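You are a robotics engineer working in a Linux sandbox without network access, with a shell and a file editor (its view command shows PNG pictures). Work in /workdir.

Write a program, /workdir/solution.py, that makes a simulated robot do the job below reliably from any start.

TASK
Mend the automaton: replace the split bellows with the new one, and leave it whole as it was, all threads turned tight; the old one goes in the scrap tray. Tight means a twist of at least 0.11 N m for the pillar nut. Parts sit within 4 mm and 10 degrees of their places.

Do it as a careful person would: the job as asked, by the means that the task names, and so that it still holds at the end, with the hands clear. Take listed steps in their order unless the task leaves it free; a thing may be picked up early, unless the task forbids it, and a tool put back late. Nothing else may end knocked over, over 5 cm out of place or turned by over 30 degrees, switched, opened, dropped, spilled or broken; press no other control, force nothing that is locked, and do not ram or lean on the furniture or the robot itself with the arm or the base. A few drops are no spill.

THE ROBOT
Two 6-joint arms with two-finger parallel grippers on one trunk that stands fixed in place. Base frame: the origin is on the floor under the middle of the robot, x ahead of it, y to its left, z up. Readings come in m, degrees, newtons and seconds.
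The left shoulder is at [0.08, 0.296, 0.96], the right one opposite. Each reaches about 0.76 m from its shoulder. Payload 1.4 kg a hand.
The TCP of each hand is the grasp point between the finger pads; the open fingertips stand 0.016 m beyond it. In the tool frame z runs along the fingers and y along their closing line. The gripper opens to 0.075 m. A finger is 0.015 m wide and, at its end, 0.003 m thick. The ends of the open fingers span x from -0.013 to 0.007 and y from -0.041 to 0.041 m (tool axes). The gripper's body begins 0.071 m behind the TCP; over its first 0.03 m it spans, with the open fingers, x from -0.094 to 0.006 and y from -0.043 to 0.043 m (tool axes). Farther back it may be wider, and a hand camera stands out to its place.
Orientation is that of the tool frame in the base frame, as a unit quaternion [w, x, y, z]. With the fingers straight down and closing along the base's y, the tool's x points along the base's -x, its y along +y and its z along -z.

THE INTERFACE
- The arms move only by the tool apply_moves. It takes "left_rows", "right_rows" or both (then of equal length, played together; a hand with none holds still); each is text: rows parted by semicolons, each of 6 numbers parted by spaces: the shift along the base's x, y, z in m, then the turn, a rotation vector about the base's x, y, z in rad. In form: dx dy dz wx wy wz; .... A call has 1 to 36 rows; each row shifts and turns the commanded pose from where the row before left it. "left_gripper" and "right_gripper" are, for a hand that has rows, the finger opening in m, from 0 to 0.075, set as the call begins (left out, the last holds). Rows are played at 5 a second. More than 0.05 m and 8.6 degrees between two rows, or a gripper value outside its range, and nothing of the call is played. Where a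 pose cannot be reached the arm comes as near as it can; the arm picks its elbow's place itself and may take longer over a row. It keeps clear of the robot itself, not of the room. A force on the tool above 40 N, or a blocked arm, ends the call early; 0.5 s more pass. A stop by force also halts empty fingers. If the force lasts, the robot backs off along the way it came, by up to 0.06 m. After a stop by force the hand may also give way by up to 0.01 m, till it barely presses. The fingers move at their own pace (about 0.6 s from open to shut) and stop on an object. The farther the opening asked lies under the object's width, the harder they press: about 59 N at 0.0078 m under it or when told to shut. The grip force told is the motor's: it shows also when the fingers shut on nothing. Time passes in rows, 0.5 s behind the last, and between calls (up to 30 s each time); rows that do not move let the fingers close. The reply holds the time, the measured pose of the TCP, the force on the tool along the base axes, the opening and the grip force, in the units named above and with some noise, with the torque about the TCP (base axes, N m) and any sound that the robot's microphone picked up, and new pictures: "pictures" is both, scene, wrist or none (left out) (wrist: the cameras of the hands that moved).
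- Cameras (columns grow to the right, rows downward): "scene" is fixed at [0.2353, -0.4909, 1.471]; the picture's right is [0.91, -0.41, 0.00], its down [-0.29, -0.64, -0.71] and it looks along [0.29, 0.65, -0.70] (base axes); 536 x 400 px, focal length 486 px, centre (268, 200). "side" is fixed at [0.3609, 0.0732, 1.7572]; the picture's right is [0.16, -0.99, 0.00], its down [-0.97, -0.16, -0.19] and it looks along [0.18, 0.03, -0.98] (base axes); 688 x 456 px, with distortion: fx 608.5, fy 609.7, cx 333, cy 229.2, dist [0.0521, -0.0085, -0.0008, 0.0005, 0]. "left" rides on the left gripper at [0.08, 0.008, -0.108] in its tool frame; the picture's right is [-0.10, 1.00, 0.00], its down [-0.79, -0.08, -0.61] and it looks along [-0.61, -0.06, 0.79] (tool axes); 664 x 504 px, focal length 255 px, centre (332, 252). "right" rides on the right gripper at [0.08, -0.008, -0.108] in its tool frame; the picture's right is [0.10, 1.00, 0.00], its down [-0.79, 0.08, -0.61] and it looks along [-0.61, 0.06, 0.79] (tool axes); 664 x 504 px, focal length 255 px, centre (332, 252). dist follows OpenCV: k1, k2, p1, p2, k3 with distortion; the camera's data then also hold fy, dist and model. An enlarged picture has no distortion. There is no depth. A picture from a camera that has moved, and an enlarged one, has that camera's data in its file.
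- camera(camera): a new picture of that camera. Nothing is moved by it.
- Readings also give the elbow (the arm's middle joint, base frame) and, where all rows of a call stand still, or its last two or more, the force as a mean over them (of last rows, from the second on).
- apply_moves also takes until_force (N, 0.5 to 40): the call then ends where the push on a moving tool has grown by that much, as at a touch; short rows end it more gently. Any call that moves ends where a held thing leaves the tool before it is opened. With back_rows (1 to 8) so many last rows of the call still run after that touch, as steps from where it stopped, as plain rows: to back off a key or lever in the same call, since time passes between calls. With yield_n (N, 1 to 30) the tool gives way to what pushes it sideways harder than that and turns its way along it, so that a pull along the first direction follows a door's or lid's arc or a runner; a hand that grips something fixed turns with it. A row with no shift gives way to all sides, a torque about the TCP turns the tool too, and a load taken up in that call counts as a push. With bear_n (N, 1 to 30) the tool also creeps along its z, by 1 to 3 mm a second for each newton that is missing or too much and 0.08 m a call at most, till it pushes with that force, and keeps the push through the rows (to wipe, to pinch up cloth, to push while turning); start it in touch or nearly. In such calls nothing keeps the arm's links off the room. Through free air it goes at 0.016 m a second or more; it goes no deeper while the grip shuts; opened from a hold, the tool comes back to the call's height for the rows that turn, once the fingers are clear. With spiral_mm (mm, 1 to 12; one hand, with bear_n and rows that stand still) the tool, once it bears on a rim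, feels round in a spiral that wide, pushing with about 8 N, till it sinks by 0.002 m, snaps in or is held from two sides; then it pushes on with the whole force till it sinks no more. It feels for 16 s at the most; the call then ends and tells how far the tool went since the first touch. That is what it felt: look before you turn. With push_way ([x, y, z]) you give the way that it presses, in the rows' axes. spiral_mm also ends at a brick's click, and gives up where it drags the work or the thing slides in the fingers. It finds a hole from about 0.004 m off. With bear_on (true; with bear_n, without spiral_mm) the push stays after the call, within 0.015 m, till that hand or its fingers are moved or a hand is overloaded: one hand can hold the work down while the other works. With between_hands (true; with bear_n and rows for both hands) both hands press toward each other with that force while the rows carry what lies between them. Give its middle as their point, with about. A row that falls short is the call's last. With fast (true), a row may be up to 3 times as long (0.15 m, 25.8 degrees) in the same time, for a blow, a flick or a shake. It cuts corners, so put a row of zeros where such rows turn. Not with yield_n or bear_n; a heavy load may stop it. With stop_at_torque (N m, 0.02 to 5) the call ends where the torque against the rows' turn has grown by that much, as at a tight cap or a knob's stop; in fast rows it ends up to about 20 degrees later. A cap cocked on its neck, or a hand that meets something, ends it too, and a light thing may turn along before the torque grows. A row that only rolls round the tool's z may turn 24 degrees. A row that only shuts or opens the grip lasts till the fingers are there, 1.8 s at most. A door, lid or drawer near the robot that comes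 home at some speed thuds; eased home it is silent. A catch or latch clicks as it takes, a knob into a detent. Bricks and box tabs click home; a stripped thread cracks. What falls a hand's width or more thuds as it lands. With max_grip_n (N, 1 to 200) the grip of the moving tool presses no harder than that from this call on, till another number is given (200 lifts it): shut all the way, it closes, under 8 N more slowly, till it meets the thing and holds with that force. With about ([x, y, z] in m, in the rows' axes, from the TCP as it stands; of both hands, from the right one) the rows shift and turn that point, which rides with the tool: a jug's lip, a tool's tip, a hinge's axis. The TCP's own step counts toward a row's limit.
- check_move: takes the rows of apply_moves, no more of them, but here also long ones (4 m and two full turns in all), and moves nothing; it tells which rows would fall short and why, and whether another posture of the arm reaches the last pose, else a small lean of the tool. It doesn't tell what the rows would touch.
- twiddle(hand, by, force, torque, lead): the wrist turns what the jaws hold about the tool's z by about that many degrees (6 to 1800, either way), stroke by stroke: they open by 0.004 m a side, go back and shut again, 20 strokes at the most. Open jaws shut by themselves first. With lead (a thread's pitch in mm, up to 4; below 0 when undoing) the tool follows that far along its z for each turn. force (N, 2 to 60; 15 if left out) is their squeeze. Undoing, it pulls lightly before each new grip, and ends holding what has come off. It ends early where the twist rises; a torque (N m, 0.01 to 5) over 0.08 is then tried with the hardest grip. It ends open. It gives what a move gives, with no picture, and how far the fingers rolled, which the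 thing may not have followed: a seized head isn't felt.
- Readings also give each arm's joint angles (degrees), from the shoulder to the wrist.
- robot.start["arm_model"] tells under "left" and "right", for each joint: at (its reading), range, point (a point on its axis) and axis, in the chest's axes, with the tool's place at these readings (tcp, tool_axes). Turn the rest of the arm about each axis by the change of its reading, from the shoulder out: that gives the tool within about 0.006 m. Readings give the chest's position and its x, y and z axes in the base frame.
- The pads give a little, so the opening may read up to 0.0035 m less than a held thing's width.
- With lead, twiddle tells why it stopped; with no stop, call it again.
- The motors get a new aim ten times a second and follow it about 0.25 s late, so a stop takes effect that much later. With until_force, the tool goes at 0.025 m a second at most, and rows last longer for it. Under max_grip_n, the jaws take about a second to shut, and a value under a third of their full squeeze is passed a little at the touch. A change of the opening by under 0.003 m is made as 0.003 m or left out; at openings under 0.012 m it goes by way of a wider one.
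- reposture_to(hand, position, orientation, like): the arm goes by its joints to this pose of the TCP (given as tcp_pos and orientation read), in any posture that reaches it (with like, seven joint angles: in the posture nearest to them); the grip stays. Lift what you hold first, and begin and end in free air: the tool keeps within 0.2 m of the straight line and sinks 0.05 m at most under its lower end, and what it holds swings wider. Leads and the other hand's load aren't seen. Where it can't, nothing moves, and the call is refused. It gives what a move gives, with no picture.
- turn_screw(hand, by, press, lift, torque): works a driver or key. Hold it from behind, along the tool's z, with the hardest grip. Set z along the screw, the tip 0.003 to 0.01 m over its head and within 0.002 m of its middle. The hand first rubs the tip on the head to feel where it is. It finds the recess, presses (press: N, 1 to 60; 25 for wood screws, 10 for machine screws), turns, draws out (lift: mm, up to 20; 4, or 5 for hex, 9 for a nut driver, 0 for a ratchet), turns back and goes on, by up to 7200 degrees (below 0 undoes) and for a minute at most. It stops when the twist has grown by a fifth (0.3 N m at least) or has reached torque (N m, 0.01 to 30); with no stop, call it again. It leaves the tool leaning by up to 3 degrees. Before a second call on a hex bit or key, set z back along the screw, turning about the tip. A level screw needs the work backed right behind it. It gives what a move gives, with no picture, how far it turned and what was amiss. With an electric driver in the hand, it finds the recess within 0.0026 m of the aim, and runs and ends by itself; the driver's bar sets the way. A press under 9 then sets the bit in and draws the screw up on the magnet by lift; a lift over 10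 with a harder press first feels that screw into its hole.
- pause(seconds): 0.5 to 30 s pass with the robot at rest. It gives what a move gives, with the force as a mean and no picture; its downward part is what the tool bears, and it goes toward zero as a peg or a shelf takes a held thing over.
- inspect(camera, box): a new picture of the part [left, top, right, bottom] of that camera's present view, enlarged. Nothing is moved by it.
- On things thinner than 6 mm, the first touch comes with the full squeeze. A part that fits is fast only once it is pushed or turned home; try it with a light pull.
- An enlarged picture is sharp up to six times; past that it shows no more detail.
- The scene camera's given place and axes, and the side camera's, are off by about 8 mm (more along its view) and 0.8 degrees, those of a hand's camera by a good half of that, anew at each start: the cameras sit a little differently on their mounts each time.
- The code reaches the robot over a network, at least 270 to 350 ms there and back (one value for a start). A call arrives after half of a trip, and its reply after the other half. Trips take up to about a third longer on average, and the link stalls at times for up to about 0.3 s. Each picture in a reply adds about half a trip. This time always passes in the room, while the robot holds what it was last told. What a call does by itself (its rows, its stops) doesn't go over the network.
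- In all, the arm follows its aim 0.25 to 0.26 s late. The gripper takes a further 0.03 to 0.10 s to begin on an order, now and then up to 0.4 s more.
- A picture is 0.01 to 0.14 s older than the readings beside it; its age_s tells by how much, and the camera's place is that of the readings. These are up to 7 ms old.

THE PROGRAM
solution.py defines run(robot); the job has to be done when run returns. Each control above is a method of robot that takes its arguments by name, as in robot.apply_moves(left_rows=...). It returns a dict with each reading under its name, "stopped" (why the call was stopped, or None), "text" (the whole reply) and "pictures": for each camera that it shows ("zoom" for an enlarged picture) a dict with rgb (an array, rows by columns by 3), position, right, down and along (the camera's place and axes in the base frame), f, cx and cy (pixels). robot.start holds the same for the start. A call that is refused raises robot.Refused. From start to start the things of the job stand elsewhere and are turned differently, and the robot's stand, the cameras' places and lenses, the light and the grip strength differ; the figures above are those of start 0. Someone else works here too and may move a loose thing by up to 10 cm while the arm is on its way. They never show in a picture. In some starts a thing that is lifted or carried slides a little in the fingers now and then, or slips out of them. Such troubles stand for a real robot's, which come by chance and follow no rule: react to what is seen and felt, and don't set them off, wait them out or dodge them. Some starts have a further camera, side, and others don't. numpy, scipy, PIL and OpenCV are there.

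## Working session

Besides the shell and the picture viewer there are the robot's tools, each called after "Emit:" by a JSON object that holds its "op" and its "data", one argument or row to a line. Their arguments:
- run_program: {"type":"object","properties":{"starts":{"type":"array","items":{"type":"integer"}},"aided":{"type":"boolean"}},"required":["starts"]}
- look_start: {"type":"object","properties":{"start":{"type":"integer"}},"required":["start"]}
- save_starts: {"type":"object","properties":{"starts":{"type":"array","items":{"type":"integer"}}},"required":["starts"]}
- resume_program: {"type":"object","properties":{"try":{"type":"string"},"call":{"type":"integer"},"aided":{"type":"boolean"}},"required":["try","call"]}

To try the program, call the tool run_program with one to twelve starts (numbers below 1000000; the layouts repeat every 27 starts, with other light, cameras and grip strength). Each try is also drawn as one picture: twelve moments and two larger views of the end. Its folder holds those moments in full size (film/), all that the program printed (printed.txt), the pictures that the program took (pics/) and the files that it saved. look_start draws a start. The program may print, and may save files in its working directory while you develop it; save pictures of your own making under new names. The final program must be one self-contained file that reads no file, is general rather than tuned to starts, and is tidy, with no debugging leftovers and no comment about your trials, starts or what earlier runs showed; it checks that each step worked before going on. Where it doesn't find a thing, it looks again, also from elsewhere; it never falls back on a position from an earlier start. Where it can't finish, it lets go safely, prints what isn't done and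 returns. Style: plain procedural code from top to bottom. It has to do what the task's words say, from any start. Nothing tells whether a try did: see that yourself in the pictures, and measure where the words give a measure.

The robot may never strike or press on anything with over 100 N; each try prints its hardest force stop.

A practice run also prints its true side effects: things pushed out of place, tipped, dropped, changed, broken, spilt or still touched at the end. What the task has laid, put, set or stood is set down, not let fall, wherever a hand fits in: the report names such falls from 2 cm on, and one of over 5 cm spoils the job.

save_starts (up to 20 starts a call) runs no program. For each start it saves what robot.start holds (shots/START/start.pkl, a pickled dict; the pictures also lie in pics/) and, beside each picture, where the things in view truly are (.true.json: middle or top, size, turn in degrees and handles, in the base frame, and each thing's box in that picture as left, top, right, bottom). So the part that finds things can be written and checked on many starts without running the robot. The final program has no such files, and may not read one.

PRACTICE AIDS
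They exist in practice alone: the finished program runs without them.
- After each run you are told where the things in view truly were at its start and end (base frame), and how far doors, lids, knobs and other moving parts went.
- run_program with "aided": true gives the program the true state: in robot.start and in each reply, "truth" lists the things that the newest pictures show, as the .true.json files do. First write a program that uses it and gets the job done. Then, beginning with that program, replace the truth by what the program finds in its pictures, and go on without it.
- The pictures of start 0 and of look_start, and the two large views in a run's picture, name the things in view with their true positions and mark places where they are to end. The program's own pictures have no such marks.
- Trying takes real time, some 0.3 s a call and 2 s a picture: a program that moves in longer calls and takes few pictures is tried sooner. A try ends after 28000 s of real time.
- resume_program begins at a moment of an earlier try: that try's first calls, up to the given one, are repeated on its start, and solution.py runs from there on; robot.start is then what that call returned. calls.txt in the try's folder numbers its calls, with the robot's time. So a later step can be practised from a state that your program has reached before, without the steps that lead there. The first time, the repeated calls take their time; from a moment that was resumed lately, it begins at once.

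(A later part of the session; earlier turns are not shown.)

Emit:
{"op": "run_program", "data": {
  "starts": [3003,4005,5007,6004,7011,20,21,22,23,24,25,26],
  "aided": false
}}

```text
start 3003: the program ran to its end; ended at 1737 s after 894 calls; force stops 0; side effects: none; picture: runs/042_start3003/film.png
truly, at the start (base frame, m): great wheel middle [0.438, 0.12, 0.772], turned -90.0 degrees; song pinion middle [0.419, 0.088, 0.774], turned -90.0 degrees; new bellows middle [0.473, 0.292, 0.765], turned 116.0 degrees; top plate middle [0.43, 0.09, 0.809], turned -90.0 degrees; pillar nut middle [0.43, 0.152, 0.811], turned -90.0 degrees; pillar nut middle [0.43, 0.028, 0.811], turned -90.0 degrees; clockwork finch middle [0.431, 0.102, 0.837], turned -90.0 degrees; split bellows middle [0.43, 0.054, 0.789], turned -90.0 degrees; scrap top [0.456, -0.204, 0.744], turned -64.0 degrees; finch rest middle [0.289, 0.312, 0.749], turned -117.0 degrees; movement bed middle [0.43, 0.09, 0.779], turned -90.0 degrees; scrap tray middle [0.456, -0.204, 0.751], turned -64.0 degrees
truly, at the end (base frame, m): great wheel middle [0.438, 0.119, 0.772], turned -90.0 degrees; song pinion middle [0.419, 0.088, 0.774], turned -90.0 degrees; new bellows middle [0.43, 0.053, 0.789], turned 90.0 degrees; top plate middle [0.43, 0.09, 0.809], turned -91.0 degrees; pillar nut middle [0.43, 0.152, 0.811], turned 114.0 degrees; pillar nut middle [0.429, 0.028, 0.811], turned 91.0 degrees; clockwork finch middle [0.431, 0.102, 0.837], turned -90.0 degrees; split bellows middle [0.459, -0.205, 0.769], turned -124.0 degrees; scrap top [0.456, -0.204, 0.744], turned -64.0 degrees; finch rest middle [0.289, 0.312, 0.749], turned -117.0 degrees; scrap tray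 middle [0.456, -0.204, 0.751], turned -64.0 degrees; movement bed middle [0.43, 0.09, 0.779], turned -90.0 degrees
Trying again: the plate has slipped out of the fingers.
The left nut bears a twist of 0.31 N m.
The right nut bears a twist of 0.31 N m.
The bellows is changed and both nuts are tight.

start 4005: the program ran to its end; ended at 1951 s after 1038 calls; force stops 0; side effects: none; picture: runs/042_start4005/film.png
truly, at the start (base frame, m): great wheel middle [0.538, 0.07, 0.772], turned -90.0 degrees; song pinion middle [0.519, 0.038, 0.774], turned -90.0 degrees; new bellows middle [0.573, 0.282, 0.765], turned -100.0 degrees; top plate middle [0.53, 0.04, 0.809], turned -90.0 degrees; pillar nut middle [0.53, 0.102, 0.811], turned -90.0 degrees; pillar nut middle [0.53, -0.022, 0.811], turned -90.0 degrees; clockwork finch middle [0.531, 0.052, 0.837], turned -90.0 degrees; split bellows middle [0.53, 0.004, 0.789], turned -90.0 degrees; scrap top [0.431, -0.142, 0.744], turned -78.0 degrees; finch rest middle [0.422, 0.129, 0.749], turned -96.0 degrees; scrap tray middle [0.431, -0.142, 0.751], turned -78.0 degrees; movement bed middle [0.53, 0.04, 0.779], turned -90.0 degrees
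truly, at the end (base frame, m): great wheel middle [0.536, 0.069, 0.772], turned -90.0 degrees; song pinion middle [0.517, 0.038, 0.774], turned -90.0 degrees; new bellows middle [0.528, 0.004, 0.789], turned -90.0 degrees; top plate middle [0.528, 0.039, 0.809], turned -90.0 degrees; pillar nut middle [0.528, 0.101, 0.811], turned -25.0 degrees; pillar nut middle [0.528, -0.023, 0.811], turned 55.0 degrees; clockwork finch middle [0.529, 0.05, 0.837], turned -88.0 degrees; split bellows middle [0.434, -0.14, 0.769], turned -94.0 degrees; scrap top [0.431, -0.142, 0.744], turned -78.0 degrees; scrap tray middle [0.431, -0.142, 0.751], turned -78.0 degrees; finch rest middle [0.422, 0.129, 0.749], turned -96.0 degrees; movement bed middle [0.528, 0.039, 0.779], turned -90.0 degrees
The left nut bears a twist of 0.36 N m.
The right nut bears a twist of 0.29 N m.
The bellows is changed and both nuts are tight.

start 5007: the program ran to its end; ended at 2094 s after 1126 calls; force stops 0; side effects: none; picture: runs/042_start5007/film.png
truly, at the start (base frame, m): great wheel middle [0.538, 0.12, 0.772], turned -90.0 degrees; song pinion middle [0.519, 0.089, 0.774], turned -90.0 degrees; new bellows middle [0.668, 0.172, 0.765], turned -118.0 degrees; top plate middle [0.53, 0.09, 0.809], turned -90.0 degrees; pillar nut middle [0.53, 0.152, 0.811], turned -90.0 degrees; pillar nut middle [0.53, 0.028, 0.811], turned -90.0 degrees; clockwork finch middle [0.531, 0.102, 0.837], turned -90.0 degrees; split bellows middle [0.53, 0.054, 0.789], turned -90.0 degrees; scrap top [0.576, -0.166, 0.744], turned -64.0 degrees; movement bed middle [0.53, 0.09, 0.779], turned -90.0 degrees; finch rest middle [0.558, 0.326, 0.749], turned -74.0 degrees; scrap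 tray middle [0.576, -0.166, 0.751], turned -64.0 degrees
truly, at the end (base frame, m): great wheel middle [0.537, 0.12, 0.772], turned -90.0 degrees; song pinion middle [0.518, 0.088, 0.774], turned -90.0 degrees; new bellows middle [0.53, 0.053, 0.789], turned -90.0 degrees; top plate middle [0.53, 0.089, 0.809], turned -90.0 degrees; pillar nut middle [0.529, 0.152, 0.811], turned 135.0 degrees; pillar nut middle [0.529, 0.028, 0.811], turned 40.0 degrees; clockwork finch middle [0.531, 0.101, 0.837], turned -90.0 degrees; split bellows middle [0.582, -0.164, 0.769], turned -109.0 degrees; scrap top [0.576, -0.166, 0.744], turned -64.0 degrees; finch rest middle [0.558, 0.326, 0.749], turned -74.0 degrees; movement bed middle [0.529, 0.09, 0.779], turned -90.0 degrees; scrap tray middle [0.576, -0.166, 0.751], turned -64.0 degrees
The left nut bears a twist of 0.29 N m.
The right nut bears a twist of 0.36 N m.
The bellows is changed and both nuts are tight.

start 6004: the program ran to its end; ended at 1734 s after 856 calls; force stops 0; side effects: none; picture: runs/042_start6004/film.png
truly, at the start (base frame, m): great wheel middle [0.438, 0.12, 0.772], turned -90.0 degrees; song pinion middle [0.419, 0.088, 0.774], turned -90.0 degrees; new bellows middle [0.547, 0.197, 0.765], turned 46.0 degrees; top plate middle [0.43, 0.09, 0.809], turned -90.0 degrees; pillar nut middle [0.43, 0.152, 0.811], turned -90.0 degrees; pillar nut middle [0.43, 0.028, 0.811], turned -90.0 degrees; clockwork finch middle [0.431, 0.102, 0.837], turned -90.0 degrees; split bellows middle [0.43, 0.054, 0.789], turned -90.0 degrees; scrap top [0.455, -0.169, 0.744], turned -59.0 degrees; finch rest middle [0.286, 0.286, 0.749], turned -56.0 degrees; movement bed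 middle [0.43, 0.09, 0.779], turned -90.0 degrees; scrap tray middle [0.455, -0.169, 0.751], turned -59.0 degrees
truly, at the end (base frame, m): great wheel middle [0.437, 0.12, 0.772], turned -90.0 degrees; song pinion middle [0.418, 0.088, 0.774], turned -90.0 degrees; new bellows middle [0.43, 0.053, 0.789], turned 90.0 degrees; top plate middle [0.429, 0.089, 0.809], turned -90.0 degrees; pillar nut middle [0.429, 0.152, 0.811], turned 90.0 degrees; pillar nut middle [0.429, 0.028, 0.811], turned 67.0 degrees; clockwork finch middle [0.43, 0.101, 0.837], turned -90.0 degrees; split bellows middle [0.459, -0.168, 0.769], turned -119.0 degrees; scrap top [0.455, -0.169, 0.744], turned -59.0 degrees; finch rest middle [0.286, 0.286, 0.749], turned -56.0 degrees; scrap tray middle [0.455, -0.169, 0.751], turned -59.0 degrees; movement bed middle [0.429, 0.09, 0.779], turned -90.0 degrees
The left nut bears a twist of 0.34 N m.
The right nut bears a twist of 0.31 N m.
The bellows is changed and both nuts are tight.

start 7011: the program ran to its end; ended at 1863 s after 1026 calls; force stops 0; side effects: none; picture: runs/042_start7011/film.png
truly, at the start (base frame, m): great wheel middle [0.488, 0.07, 0.772], turned -90.0 degrees; song pinion middle [0.469, 0.038, 0.774], turned -90.0 degrees; new bellows middle [0.5, 0.167, 0.765], turned 159.0 degrees; top plate middle [0.48, 0.04, 0.809], turned -90.0 degrees; pillar nut middle [0.48, 0.102, 0.811], turned -90.0 degrees; pillar nut middle [0.48, -0.022, 0.811], turned -90.0 degrees; clockwork finch middle [0.481, 0.052, 0.837], turned -90.0 degrees; split bellows middle [0.48, 0.004, 0.789], turned -90.0 degrees; scrap top [0.444, -0.298, 0.744], turned -73.0 degrees; movement bed middle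 [0.48, 0.04, 0.779], turned -90.0 degrees; scrap tray middle [0.444, -0.298, 0.751], turned -73.0 degrees; finch rest middle [0.468, 0.274, 0.749], turned -104.0 degrees
truly, at the end (base frame, m): great wheel middle [0.487, 0.07, 0.772], turned -90.0 degrees; song pinion middle [0.468, 0.038, 0.774], turned -90.0 degrees; new bellows middle [0.479, 0.004, 0.789], turned 90.0 degrees; top plate middle [0.479, 0.039, 0.809], turned -90.0 degrees; pillar nut middle [0.479, 0.102, 0.811], turned 99.0 degrees; pillar nut middle [0.479, -0.022, 0.811], turned 31.0 degrees; clockwork finch middle [0.48, 0.051, 0.837], turned -89.0 degrees; split bellows middle [0.447, -0.298, 0.769], turned -118.0 degrees; scrap top [0.444, -0.298, 0.744], turned -73.0 degrees; scrap tray middle [0.444, -0.298, 0.751], turned -73.0 degrees; finch rest middle [0.468, 0.274, 0.749], turned -104.0 degrees; movement bed middle [0.479, 0.04, 0.779], turned -90.0 degrees
The left nut bears a twist of 0.32 N m.
The right nut bears a twist of 0.30 N m.
The bellows is changed and both nuts are tight.

start 20: the program ran to its end; ended at 2177 s after 1148 calls; force stops 0; side effects: none; picture: runs/042_start20/film.png
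truly, at the start (base frame, m): great wheel middle [0.538, 0.07, 0.772], turned -90.0 degrees; song pinion middle [0.519, 0.038, 0.774], turned -90.0 degrees; new bellows middle [0.556, 0.268, 0.765], turned 26.0 degrees; top plate middle [0.53, 0.04, 0.809], turned -90.0 degrees; pillar nut middle [0.53, 0.102, 0.811], turned -90.0 degrees; pillar nut middle [0.53, -0.022, 0.811], turned -90.0 degrees; clockwork finch middle [0.531, 0.052, 0.837], turned -90.0 degrees; split bellows middle [0.53, 0.004, 0.789], turned -90.0 degrees; scrap top [0.484, -0.182, 0.744], turned -74.0 degrees; finch rest middle [0.414, 0.294, 0.749], turned -63.0 degrees; movement bed middle [0.53, 0.04, 0.779], turned -90.0 degrees; scrap tray middle [0.484, -0.182, 0.751], turned -74.0 degrees
truly, at the end (base frame, m): great wheel middle [0.538, 0.069, 0.772], turned -90.0 degrees; song pinion middle [0.519, 0.038, 0.774], turned -90.0 degrees; new bellows middle [0.53, 0.003, 0.789], turned -90.0 degrees; top plate middle [0.53, 0.039, 0.809], turned -90.0 degrees; pillar nut middle [0.53, 0.101, 0.811], turned 73.0 degrees; pillar nut middle [0.53, -0.023, 0.811], turned 51.0 degrees; clockwork finch middle [0.532, 0.051, 0.837], turned -89.0 degrees; split bellows middle [0.487, -0.18, 0.769], turned -104.0 degrees; scrap top [0.484, -0.182, 0.744], turned -74.0 degrees; finch rest middle [0.414, 0.294, 0.749], turned -63.0 degrees; scrap tray middle [0.484, -0.182, 0.751], turned -74.0 degrees
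The left nut bears a twist of 0.34 N m.
The right nut bears a twist of 0.30 N m.
The bellows is changed and both nuts are tight.

start 21: the program ran to its end; ended at 1717 s after 830 calls; force stops 0; side effects: none; picture: runs/042_start21/film.png
truly, at the start (base frame, m): great wheel middle [0.388, 0.12, 0.772], turned -90.0 degrees; song pinion middle [0.369, 0.089, 0.774], turned -90.0 degrees; new bellows middle [0.433, 0.352, 0.765], turned 152.0 degrees; top plate middle [0.38, 0.09, 0.809], turned -90.0 degrees; pillar nut middle [0.38, 0.152, 0.811], turned -90.0 degrees; pillar nut middle [0.38, 0.028, 0.811], turned -90.0 degrees; clockwork finch middle [0.381, 0.102, 0.837], turned -90.0 degrees; split bellows middle [0.38, 0.054, 0.789], turned -90.0 degrees; scrap top [0.364, -0.149, 0.744], turned -66.0 degrees; finch rest middle [0.267, 0.199, 0.749], turned -73.0 degrees; scrap tray middle [0.364, -0.149, 0.751], turned -66.0 degrees; movement bed middle [0.38, 0.09, 0.779], turned -90.0 degrees; automaton leaflet middle [0.662, 0.081, 0.873], turned -103.0 degrees
truly, at the end (base frame, m): great wheel middle [0.387, 0.12, 0.772], turned -90.0 degrees; song pinion middle [0.368, 0.088, 0.774], turned -90.0 degrees; new bellows middle [0.38, 0.054, 0.789], turned 91.0 degrees; top plate middle [0.379, 0.089, 0.809], turned -90.0 degrees; pillar nut middle [0.378, 0.152, 0.811], turned 105.0 degrees; pillar nut middle [0.379, 0.028, 0.811], turned -1.0 degrees; clockwork finch middle [0.38, 0.101, 0.837], turned -90.0 degrees; split bellows middle [0.366, -0.146, 0.769], turned -112.0 degrees; scrap top [0.364, -0.149, 0.744], turned -66.0 degrees; finch rest middle [0.267, 0.199, 0.749], turned -73.0 degrees; scrap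 tray middle [0.364, -0.149, 0.751], turned -66.0 degrees; movement bed middle [0.379, 0.09, 0.779], turned -90.0 degrees
The left nut bears a twist of 0.31 N m.
The right nut bears a twist of 0.38 N m.
The bellows is changed and both nuts are tight.

start 22: the program ran to its end; ended at 1716 s after 874 calls; force stops 0; side effects: none; picture: runs/042_start22/film.png
truly, at the start (base frame, m): great wheel middle [0.488, 0.12, 0.772], turned -90.0 degrees; song pinion middle [0.469, 0.088, 0.774], turned -90.0 degrees; new bellows middle [0.514, 0.225, 0.765], turned -23.0 degrees; top plate middle [0.48, 0.09, 0.809], turned -90.0 degrees; pillar nut middle [0.48, 0.152, 0.811], turned -90.0 degrees; pillar nut middle [0.48, 0.028, 0.811], turned -90.0 degrees; clockwork finch middle [0.481, 0.102, 0.837], turned -90.0 degrees; split bellows middle [0.48, 0.054, 0.789], turned -90.0 degrees; scrap top [0.543, -0.206, 0.744], turned -84.0 degrees; finch rest middle [0.338, 0.268, 0.749], turned -125.0 degrees; movement bed middle [0.48, 0.09, 0.779], turned -90.0 degrees; scrap tray middle [0.543, -0.206, 0.751], turned -84.0 degrees
truly, at the end (base frame, m): great wheel middle [0.487, 0.119, 0.772], turned -90.0 degrees; song pinion middle [0.468, 0.088, 0.774], turned -90.0 degrees; new bellows middle [0.478, 0.053, 0.789], turned -90.0 degrees; top plate middle [0.479, 0.089, 0.809], turned -90.0 degrees; pillar nut middle [0.479, 0.151, 0.811], turned 134.0 degrees; pillar nut middle [0.479, 0.027, 0.811], turned 68.0 degrees; clockwork finch middle [0.48, 0.101, 0.837], turned -89.0 degrees; split bellows middle [0.546, -0.205, 0.769], turned -129.0 degrees; scrap top [0.543, -0.206, 0.744], turned -84.0 degrees; finch rest middle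 [0.338, 0.268, 0.749], turned -125.0 degrees; scrap tray middle [0.543, -0.206, 0.751], turned -84.0 degrees; movement bed middle [0.479, 0.089, 0.779], turned -90.0 degrees
The left nut bears a twist of 0.33 N m.
The right nut bears a twist of 0.34 N m.
The bellows is changed and both nuts are tight.

start 23: the program ran to its end; ended at 1833 s after 966 calls; force stops 0; side effects: none; picture: runs/042_start23/film.png
truly, at the start (base frame, m): great wheel middle [0.488, 0.07, 0.772], turned -90.0 degrees; song pinion middle [0.469, 0.038, 0.774], turned -90.0 degrees; new bellows middle [0.485, 0.254, 0.765], turned 168.0 degrees; top plate middle [0.48, 0.04, 0.809], turned -90.0 degrees; pillar nut middle [0.48, 0.102, 0.811], turned -90.0 degrees; pillar nut middle [0.48, -0.022, 0.811], turned -90.0 degrees; clockwork finch middle [0.481, 0.052, 0.837], turned -90.0 degrees; split bellows middle [0.48, 0.004, 0.789], turned -90.0 degrees; scrap top [0.426, -0.204, 0.744], turned -83.0 degrees; finch rest middle [0.383, 0.197, 0.749], turned -103.0 degrees; scrap tray middle [0.426, -0.204, 0.751], turned -83.0 degrees; movement bed middle [0.48, 0.04, 0.779], turned -90.0 degrees
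truly, at the end (base frame, m): great wheel middle [0.489, 0.07, 0.772], turned -90.0 degrees; song pinion middle [0.47, 0.038, 0.774], turned -90.0 degrees; new bellows middle [0.481, 0.003, 0.789], turned 91.0 degrees; top plate middle [0.481, 0.039, 0.809], turned -90.0 degrees; pillar nut middle [0.481, 0.102, 0.811], turned 120.0 degrees; pillar nut middle [0.481, -0.022, 0.811], turned 41.0 degrees; clockwork finch middle [0.482, 0.052, 0.837], turned -90.0 degrees; split bellows middle [0.43, -0.203, 0.769], turned -113.0 degrees; scrap top [0.426, -0.204, 0.744], turned -83.0 degrees; finch rest middle [0.383, 0.197, 0.749], turned -103.0 degrees; scrap tray middle [0.426, -0.204, 0.751], turned -83.0 degrees; movement bed middle [0.481, 0.04, 0.779], turned -90.0 degrees
The left nut bears a twist of 0.36 N m.
Trying again: the right nut is not where it was.
The right nut bears a twist of 0.33 N m.
The bellows is changed and both nuts are tight.

start 24: the program ran to its end; ended at 2214 s after 1255 calls; force stops 0; side effects: none; picture: runs/042_start24/film.png
truly, at the start (base frame, m): great wheel middle [0.488, 0.07, 0.772], turned -90.0 degrees; song pinion middle [0.469, 0.038, 0.774], turned -90.0 degrees; new bellows middle [0.627, 0.233, 0.765], turned -169.0 degrees; top plate middle [0.48, 0.04, 0.809], turned -90.0 degrees; pillar nut middle [0.48, 0.102, 0.811], turned -90.0 degrees; pillar nut middle [0.48, -0.022, 0.811], turned -90.0 degrees; clockwork finch middle [0.481, 0.052, 0.837], turned -90.0 degrees; split bellows middle [0.48, 0.004, 0.789], turned -90.0 degrees; scrap top [0.601, -0.176, 0.744], turned -95.0 degrees; finch rest middle [0.349, 0.266, 0.749], turned -118.0 degrees; movement bed middle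 [0.48, 0.04, 0.779], turned -90.0 degrees; scrap tray middle [0.601, -0.176, 0.751], turned -95.0 degrees
truly, at the end (base frame, m): great wheel middle [0.488, 0.069, 0.772], turned -90.0 degrees; song pinion middle [0.468, 0.038, 0.774], turned -90.0 degrees; new bellows middle [0.479, 0.003, 0.789], turned 90.0 degrees; top plate middle [0.48, 0.039, 0.809], turned -90.0 degrees; pillar nut middle [0.48, 0.101, 0.811], turned 156.0 degrees; pillar nut middle [0.479, -0.023, 0.811], turned 61.0 degrees; clockwork finch middle [0.481, 0.051, 0.837], turned -90.0 degrees; split bellows middle [0.606, -0.176, 0.769], turned -110.0 degrees; scrap top [0.601, -0.176, 0.744], turned -95.0 degrees; finch rest middle [0.349, 0.266, 0.749], turned -118.0 degrees; movement bed middle [0.479, 0.039, 0.779], turned -90.0 degrees; scrap tray middle [0.601, -0.176, 0.751], turned -95.0 degrees
Trying again: the plate won't go into its place.
Trying again: the plate won't go into its place.
The left nut bears a twist of 0.36 N m.
The right nut bears a twist of 0.34 N m.
The bellows is changed and both nuts are tight.

start 25: the program ran to its end; ended at 1612 s after 830 calls; force stops 0; side effects: none; picture: runs/042_start25/film.png
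truly, at the start (base frame, m): great wheel middle [0.438, 0.07, 0.772], turned -90.0 degrees; song pinion middle [0.419, 0.039, 0.774], turned -90.0 degrees; new bellows middle [0.412, 0.231, 0.765], turned -114.0 degrees; top plate middle [0.43, 0.04, 0.809], turned -90.0 degrees; pillar nut middle [0.43, 0.102, 0.811], turned -90.0 degrees; pillar nut middle [0.43, -0.022, 0.811], turned -90.0 degrees; clockwork finch middle [0.431, 0.052, 0.837], turned -90.0 degrees; split bellows middle [0.43, 0.004, 0.789], turned -90.0 degrees; scrap top [0.463, -0.279, 0.744], turned -96.0 degrees; finch rest middle [0.323, 0.261, 0.749], turned -74.0 degrees; movement bed middle [0.43, 0.04, 0.779], turned -90.0 degrees; scrap tray middle [0.463, -0.279, 0.751], turned -96.0 degrees
truly, at the end (base frame, m): great wheel middle [0.439, 0.071, 0.772], turned -90.0 degrees; song pinion middle [0.42, 0.039, 0.774], turned -90.0 degrees; new bellows middle [0.432, 0.005, 0.789], turned -90.0 degrees; top plate middle [0.432, 0.041, 0.809], turned -90.0 degrees; pillar nut middle [0.431, 0.103, 0.811], turned 91.0 degrees; pillar nut middle [0.432, -0.021, 0.811], turned 88.0 degrees; clockwork finch middle [0.432, 0.053, 0.837], turned -88.0 degrees; split bellows middle [0.465, -0.279, 0.769], turned -127.0 degrees; scrap top [0.463, -0.279, 0.744], turned -96.0 degrees; finch rest middle [0.323, 0.261, 0.749], turned -74.0 degrees; scrap tray middle [0.463, -0.279, 0.751], turned -96.0 degrees; movement bed middle [0.431, 0.041, 0.779], turned -90.0 degrees
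The left nut bears a twist of 0.38 N m.
The right nut bears a twist of 0.44 N m.
The bellows is changed and both nuts are tight.

start 26: the program ran to its end; ended at 1604 s after 805 calls; force stops 0; side effects: none; picture: runs/042_start26/film.png
truly, at the start (base frame, m): great wheel middle [0.388, 0.12, 0.772], turned -90.0 degrees; song pinion middle [0.369, 0.088, 0.774], turned -90.0 degrees; new bellows middle [0.49, 0.276, 0.765], turned -72.0 degrees; top plate middle [0.38, 0.09, 0.809], turned -90.0 degrees; pillar nut middle [0.38, 0.152, 0.811], turned -90.0 degrees; pillar nut middle [0.38, 0.028, 0.811], turned -90.0 degrees; clockwork finch middle [0.381, 0.102, 0.837], turned -90.0 degrees; split bellows middle [0.38, 0.054, 0.789], turned -90.0 degrees; scrap top [0.44, -0.203, 0.744], turned -81.0 degrees; finch rest middle [0.238, 0.257, 0.749], turned -69.0 degrees; movement bed middle [0.38, 0.09, 0.779], turned -90.0 degrees; scrap tray middle [0.44, -0.203, 0.751], turned -81.0 degrees; automaton leaflet middle [0.669, -0.025, 0.873], turned -93.0 degrees
truly, at the end (base frame, m): great wheel middle [0.388, 0.12, 0.772], turned -90.0 degrees; song pinion middle [0.369, 0.088, 0.774], turned -90.0 degrees; new bellows middle [0.379, 0.053, 0.789], turned -91.0 degrees; top plate middle [0.379, 0.09, 0.809], turned -90.0 degrees; pillar nut middle [0.38, 0.152, 0.811], turned 155.0 degrees; pillar nut middle [0.379, 0.028, 0.811], turned 85.0 degrees; clockwork finch middle [0.38, 0.102, 0.837], turned -89.0 degrees; split bellows middle [0.444, -0.202, 0.769], turned -127.0 degrees; scrap top [0.44, -0.203, 0.744], turned -81.0 degrees; finch rest middle [0.238, 0.257, 0.749], turned -69.0 degrees; scrap tray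 middle [0.44, -0.203, 0.751], turned -81.0 degrees; movement bed middle [0.38, 0.09, 0.779], turned -90.0 degrees
The left nut bears a twist of 0.34 N m.
The right nut bears a twist of 0.31 N m.
The bellows is changed and both nuts are tight.
```

View /workdir/runs/042_start24/film.png

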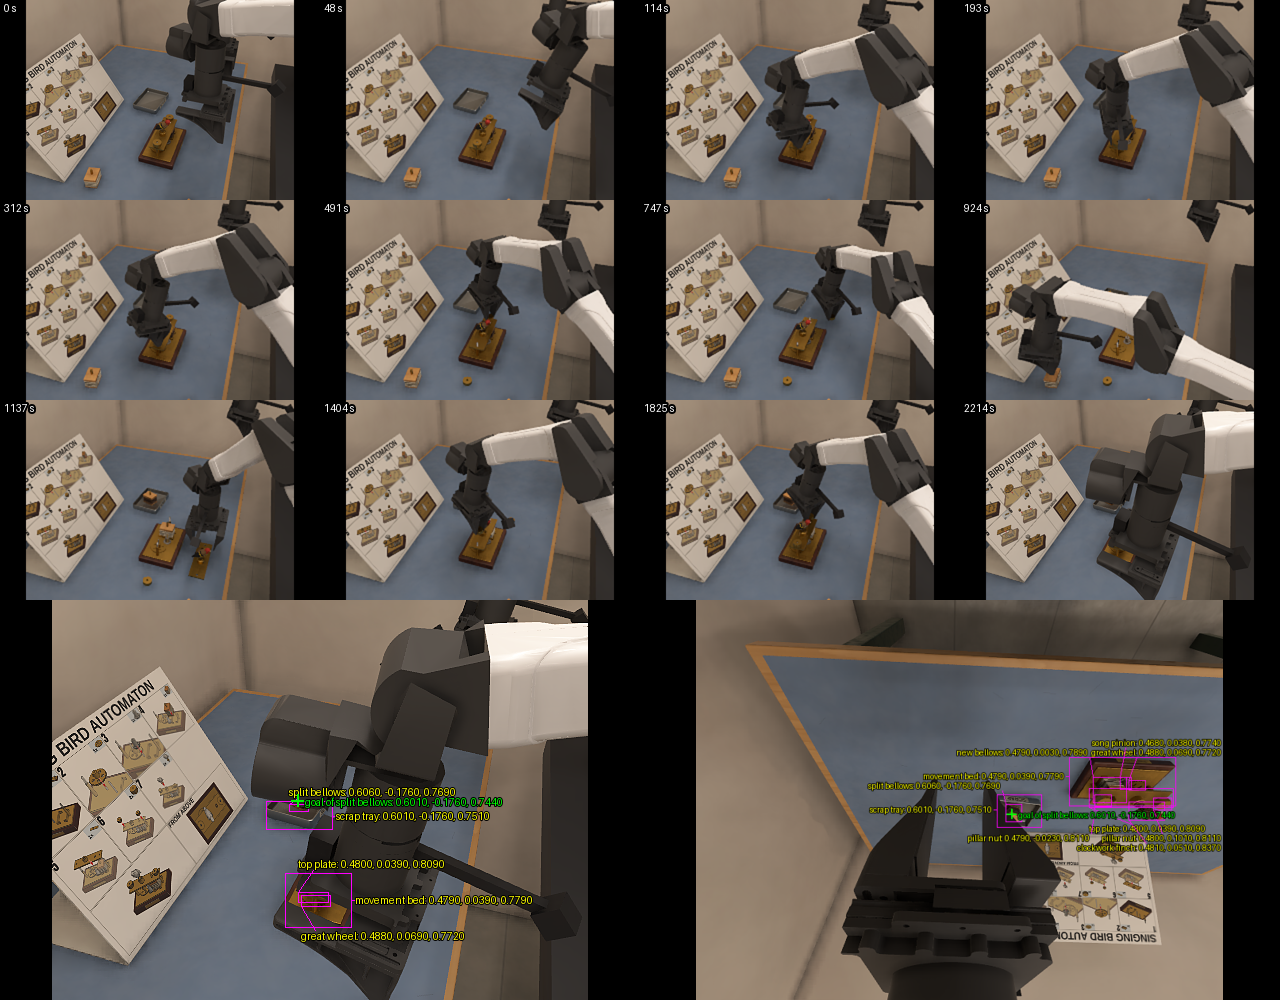

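```bash
cd /workdir && cmp solution.py runs/042_start24/solution.py && echo same && cp solution.py dev/final_042.py; ls runs/042_start24/film | tail -5; python3 - <<'E'
import cv2,glob,numpy as np
ims=[]
for s in (3003,4005,5007,6004,7011,20,21,22,23,24,25,26):
    f=cv2.imread(f'runs/042_start{s}/film.png')[400:600,986:1254]
    f=cv2.resize(f,(469,350),interpolation=cv2.INTER_CUBIC); cv2.putText(f,str(s),(5,340),0,.8,(0,255,255),2); ims.append(f)
cv2.imwrite('dev/ends_042.png',np.vstack([np.hstack(ims[i:i+4]) for i in (0,4,8)]))
E
```

```text
same
07_924s.png
08_1137s.png
09_1404s.png
10_1825s.png
11_2214s.png
```

View /workdir/dev/ends_042.png

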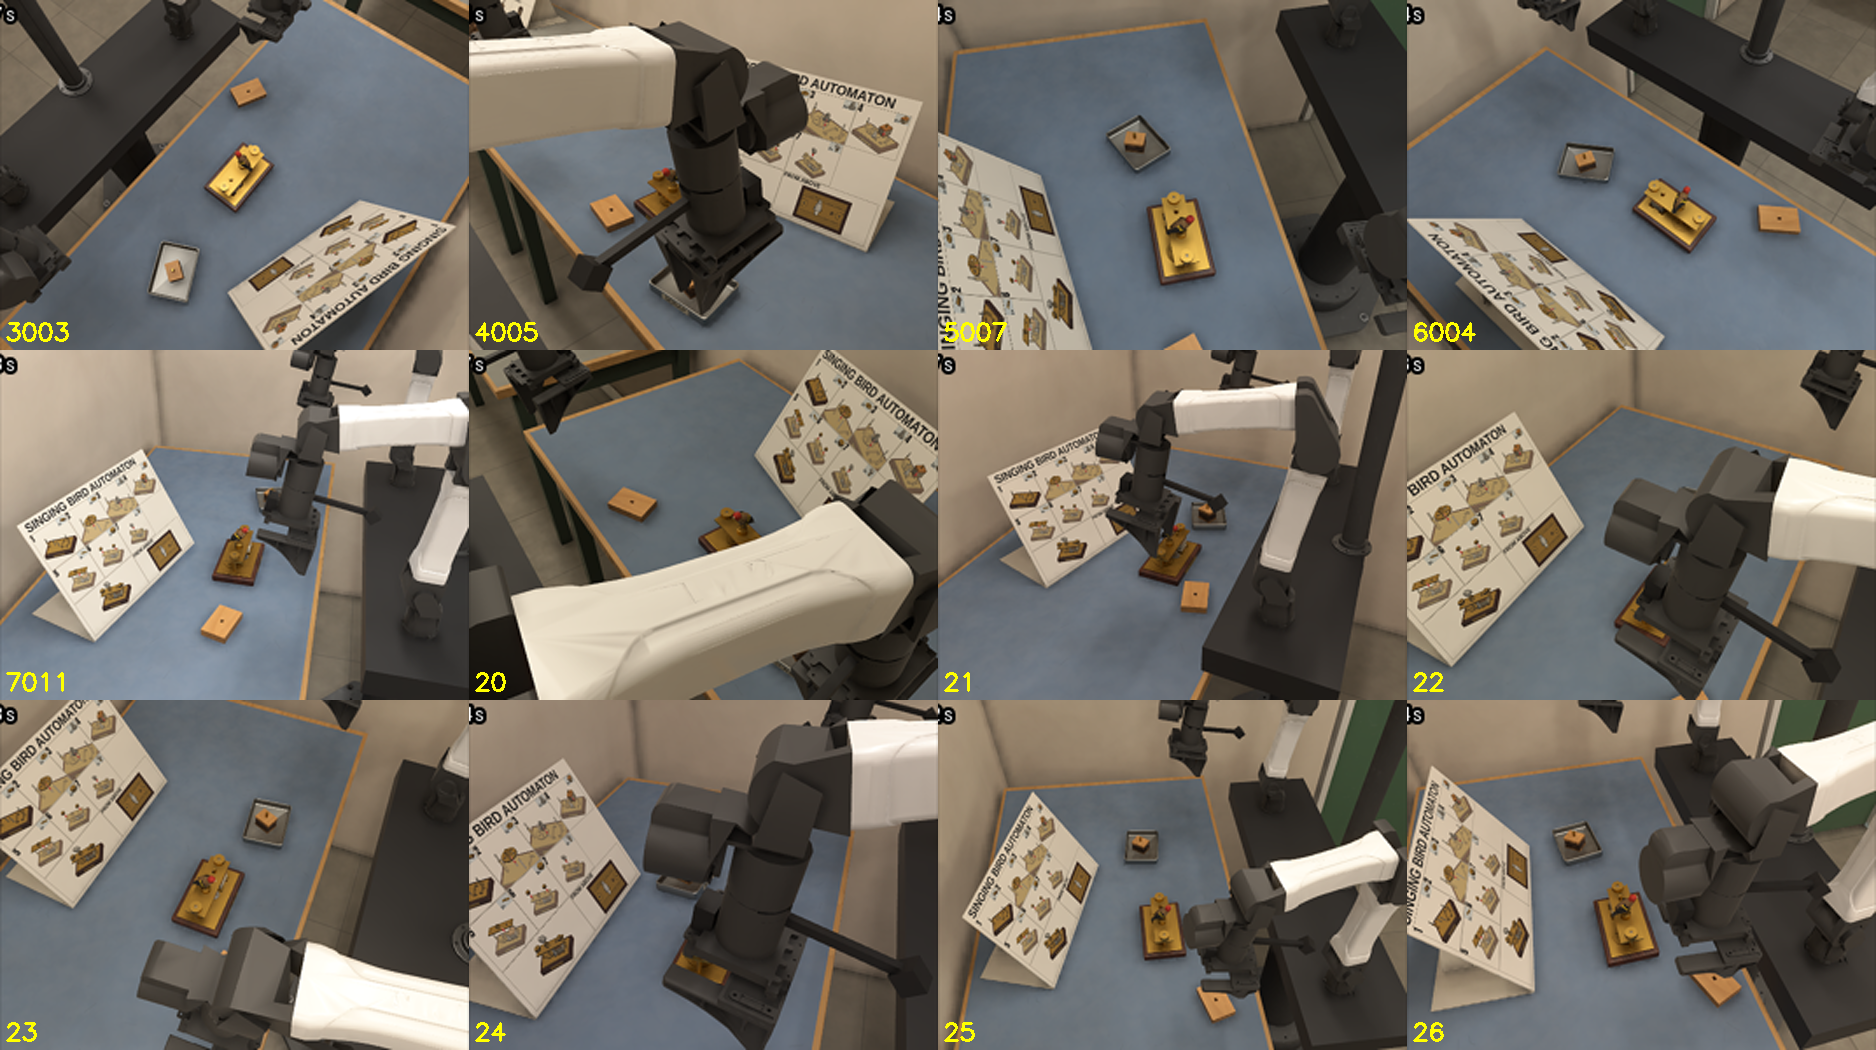

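```bash
cd /workdir && tail -4 runs/042_start21/calls.txt | cut -c1-700; echo; tail -3 runs/042_start26/calls.txt | cut -c1-500; ls runs/042_start21/pics | tail -3; cat runs/042_start21/pics/$(ls runs/042_start21/pics | grep json | tail -1) | head -c 600
```

```text
827 1708.4 s inspect
828 1709.6 s inspect
829 1715.1 s apply_moves
830 1716.4 s apply_moves

803 1597.5 s inspect
804 1602.9 s apply_moves
805 1604.2 s apply_moves
893_zoom.png
894_zoom.json
894_zoom.png
{"position": [0.1684, 0.0794, 1.0414], "right": [0.0676, 0.9976, 0.0136], "down": [0.485, -0.0449, 0.8734], "along": [0.8719, -0.0525, -0.4868], "f": 1523.5, "cx": 275.2, "cy": 551.1, "age_s": 0.05}
```

View /workdir/runs/042_start21/film.png

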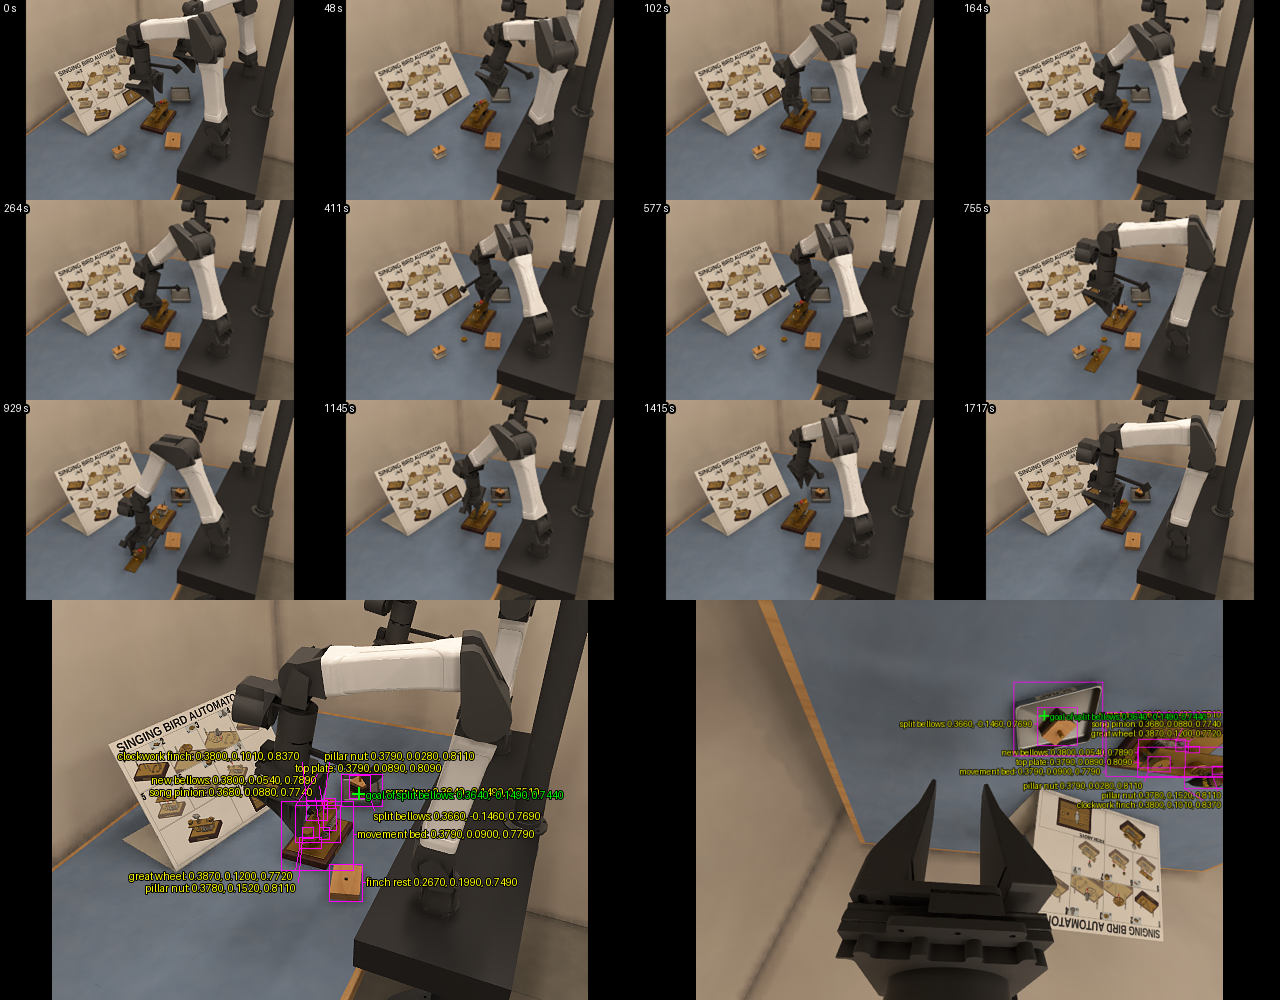

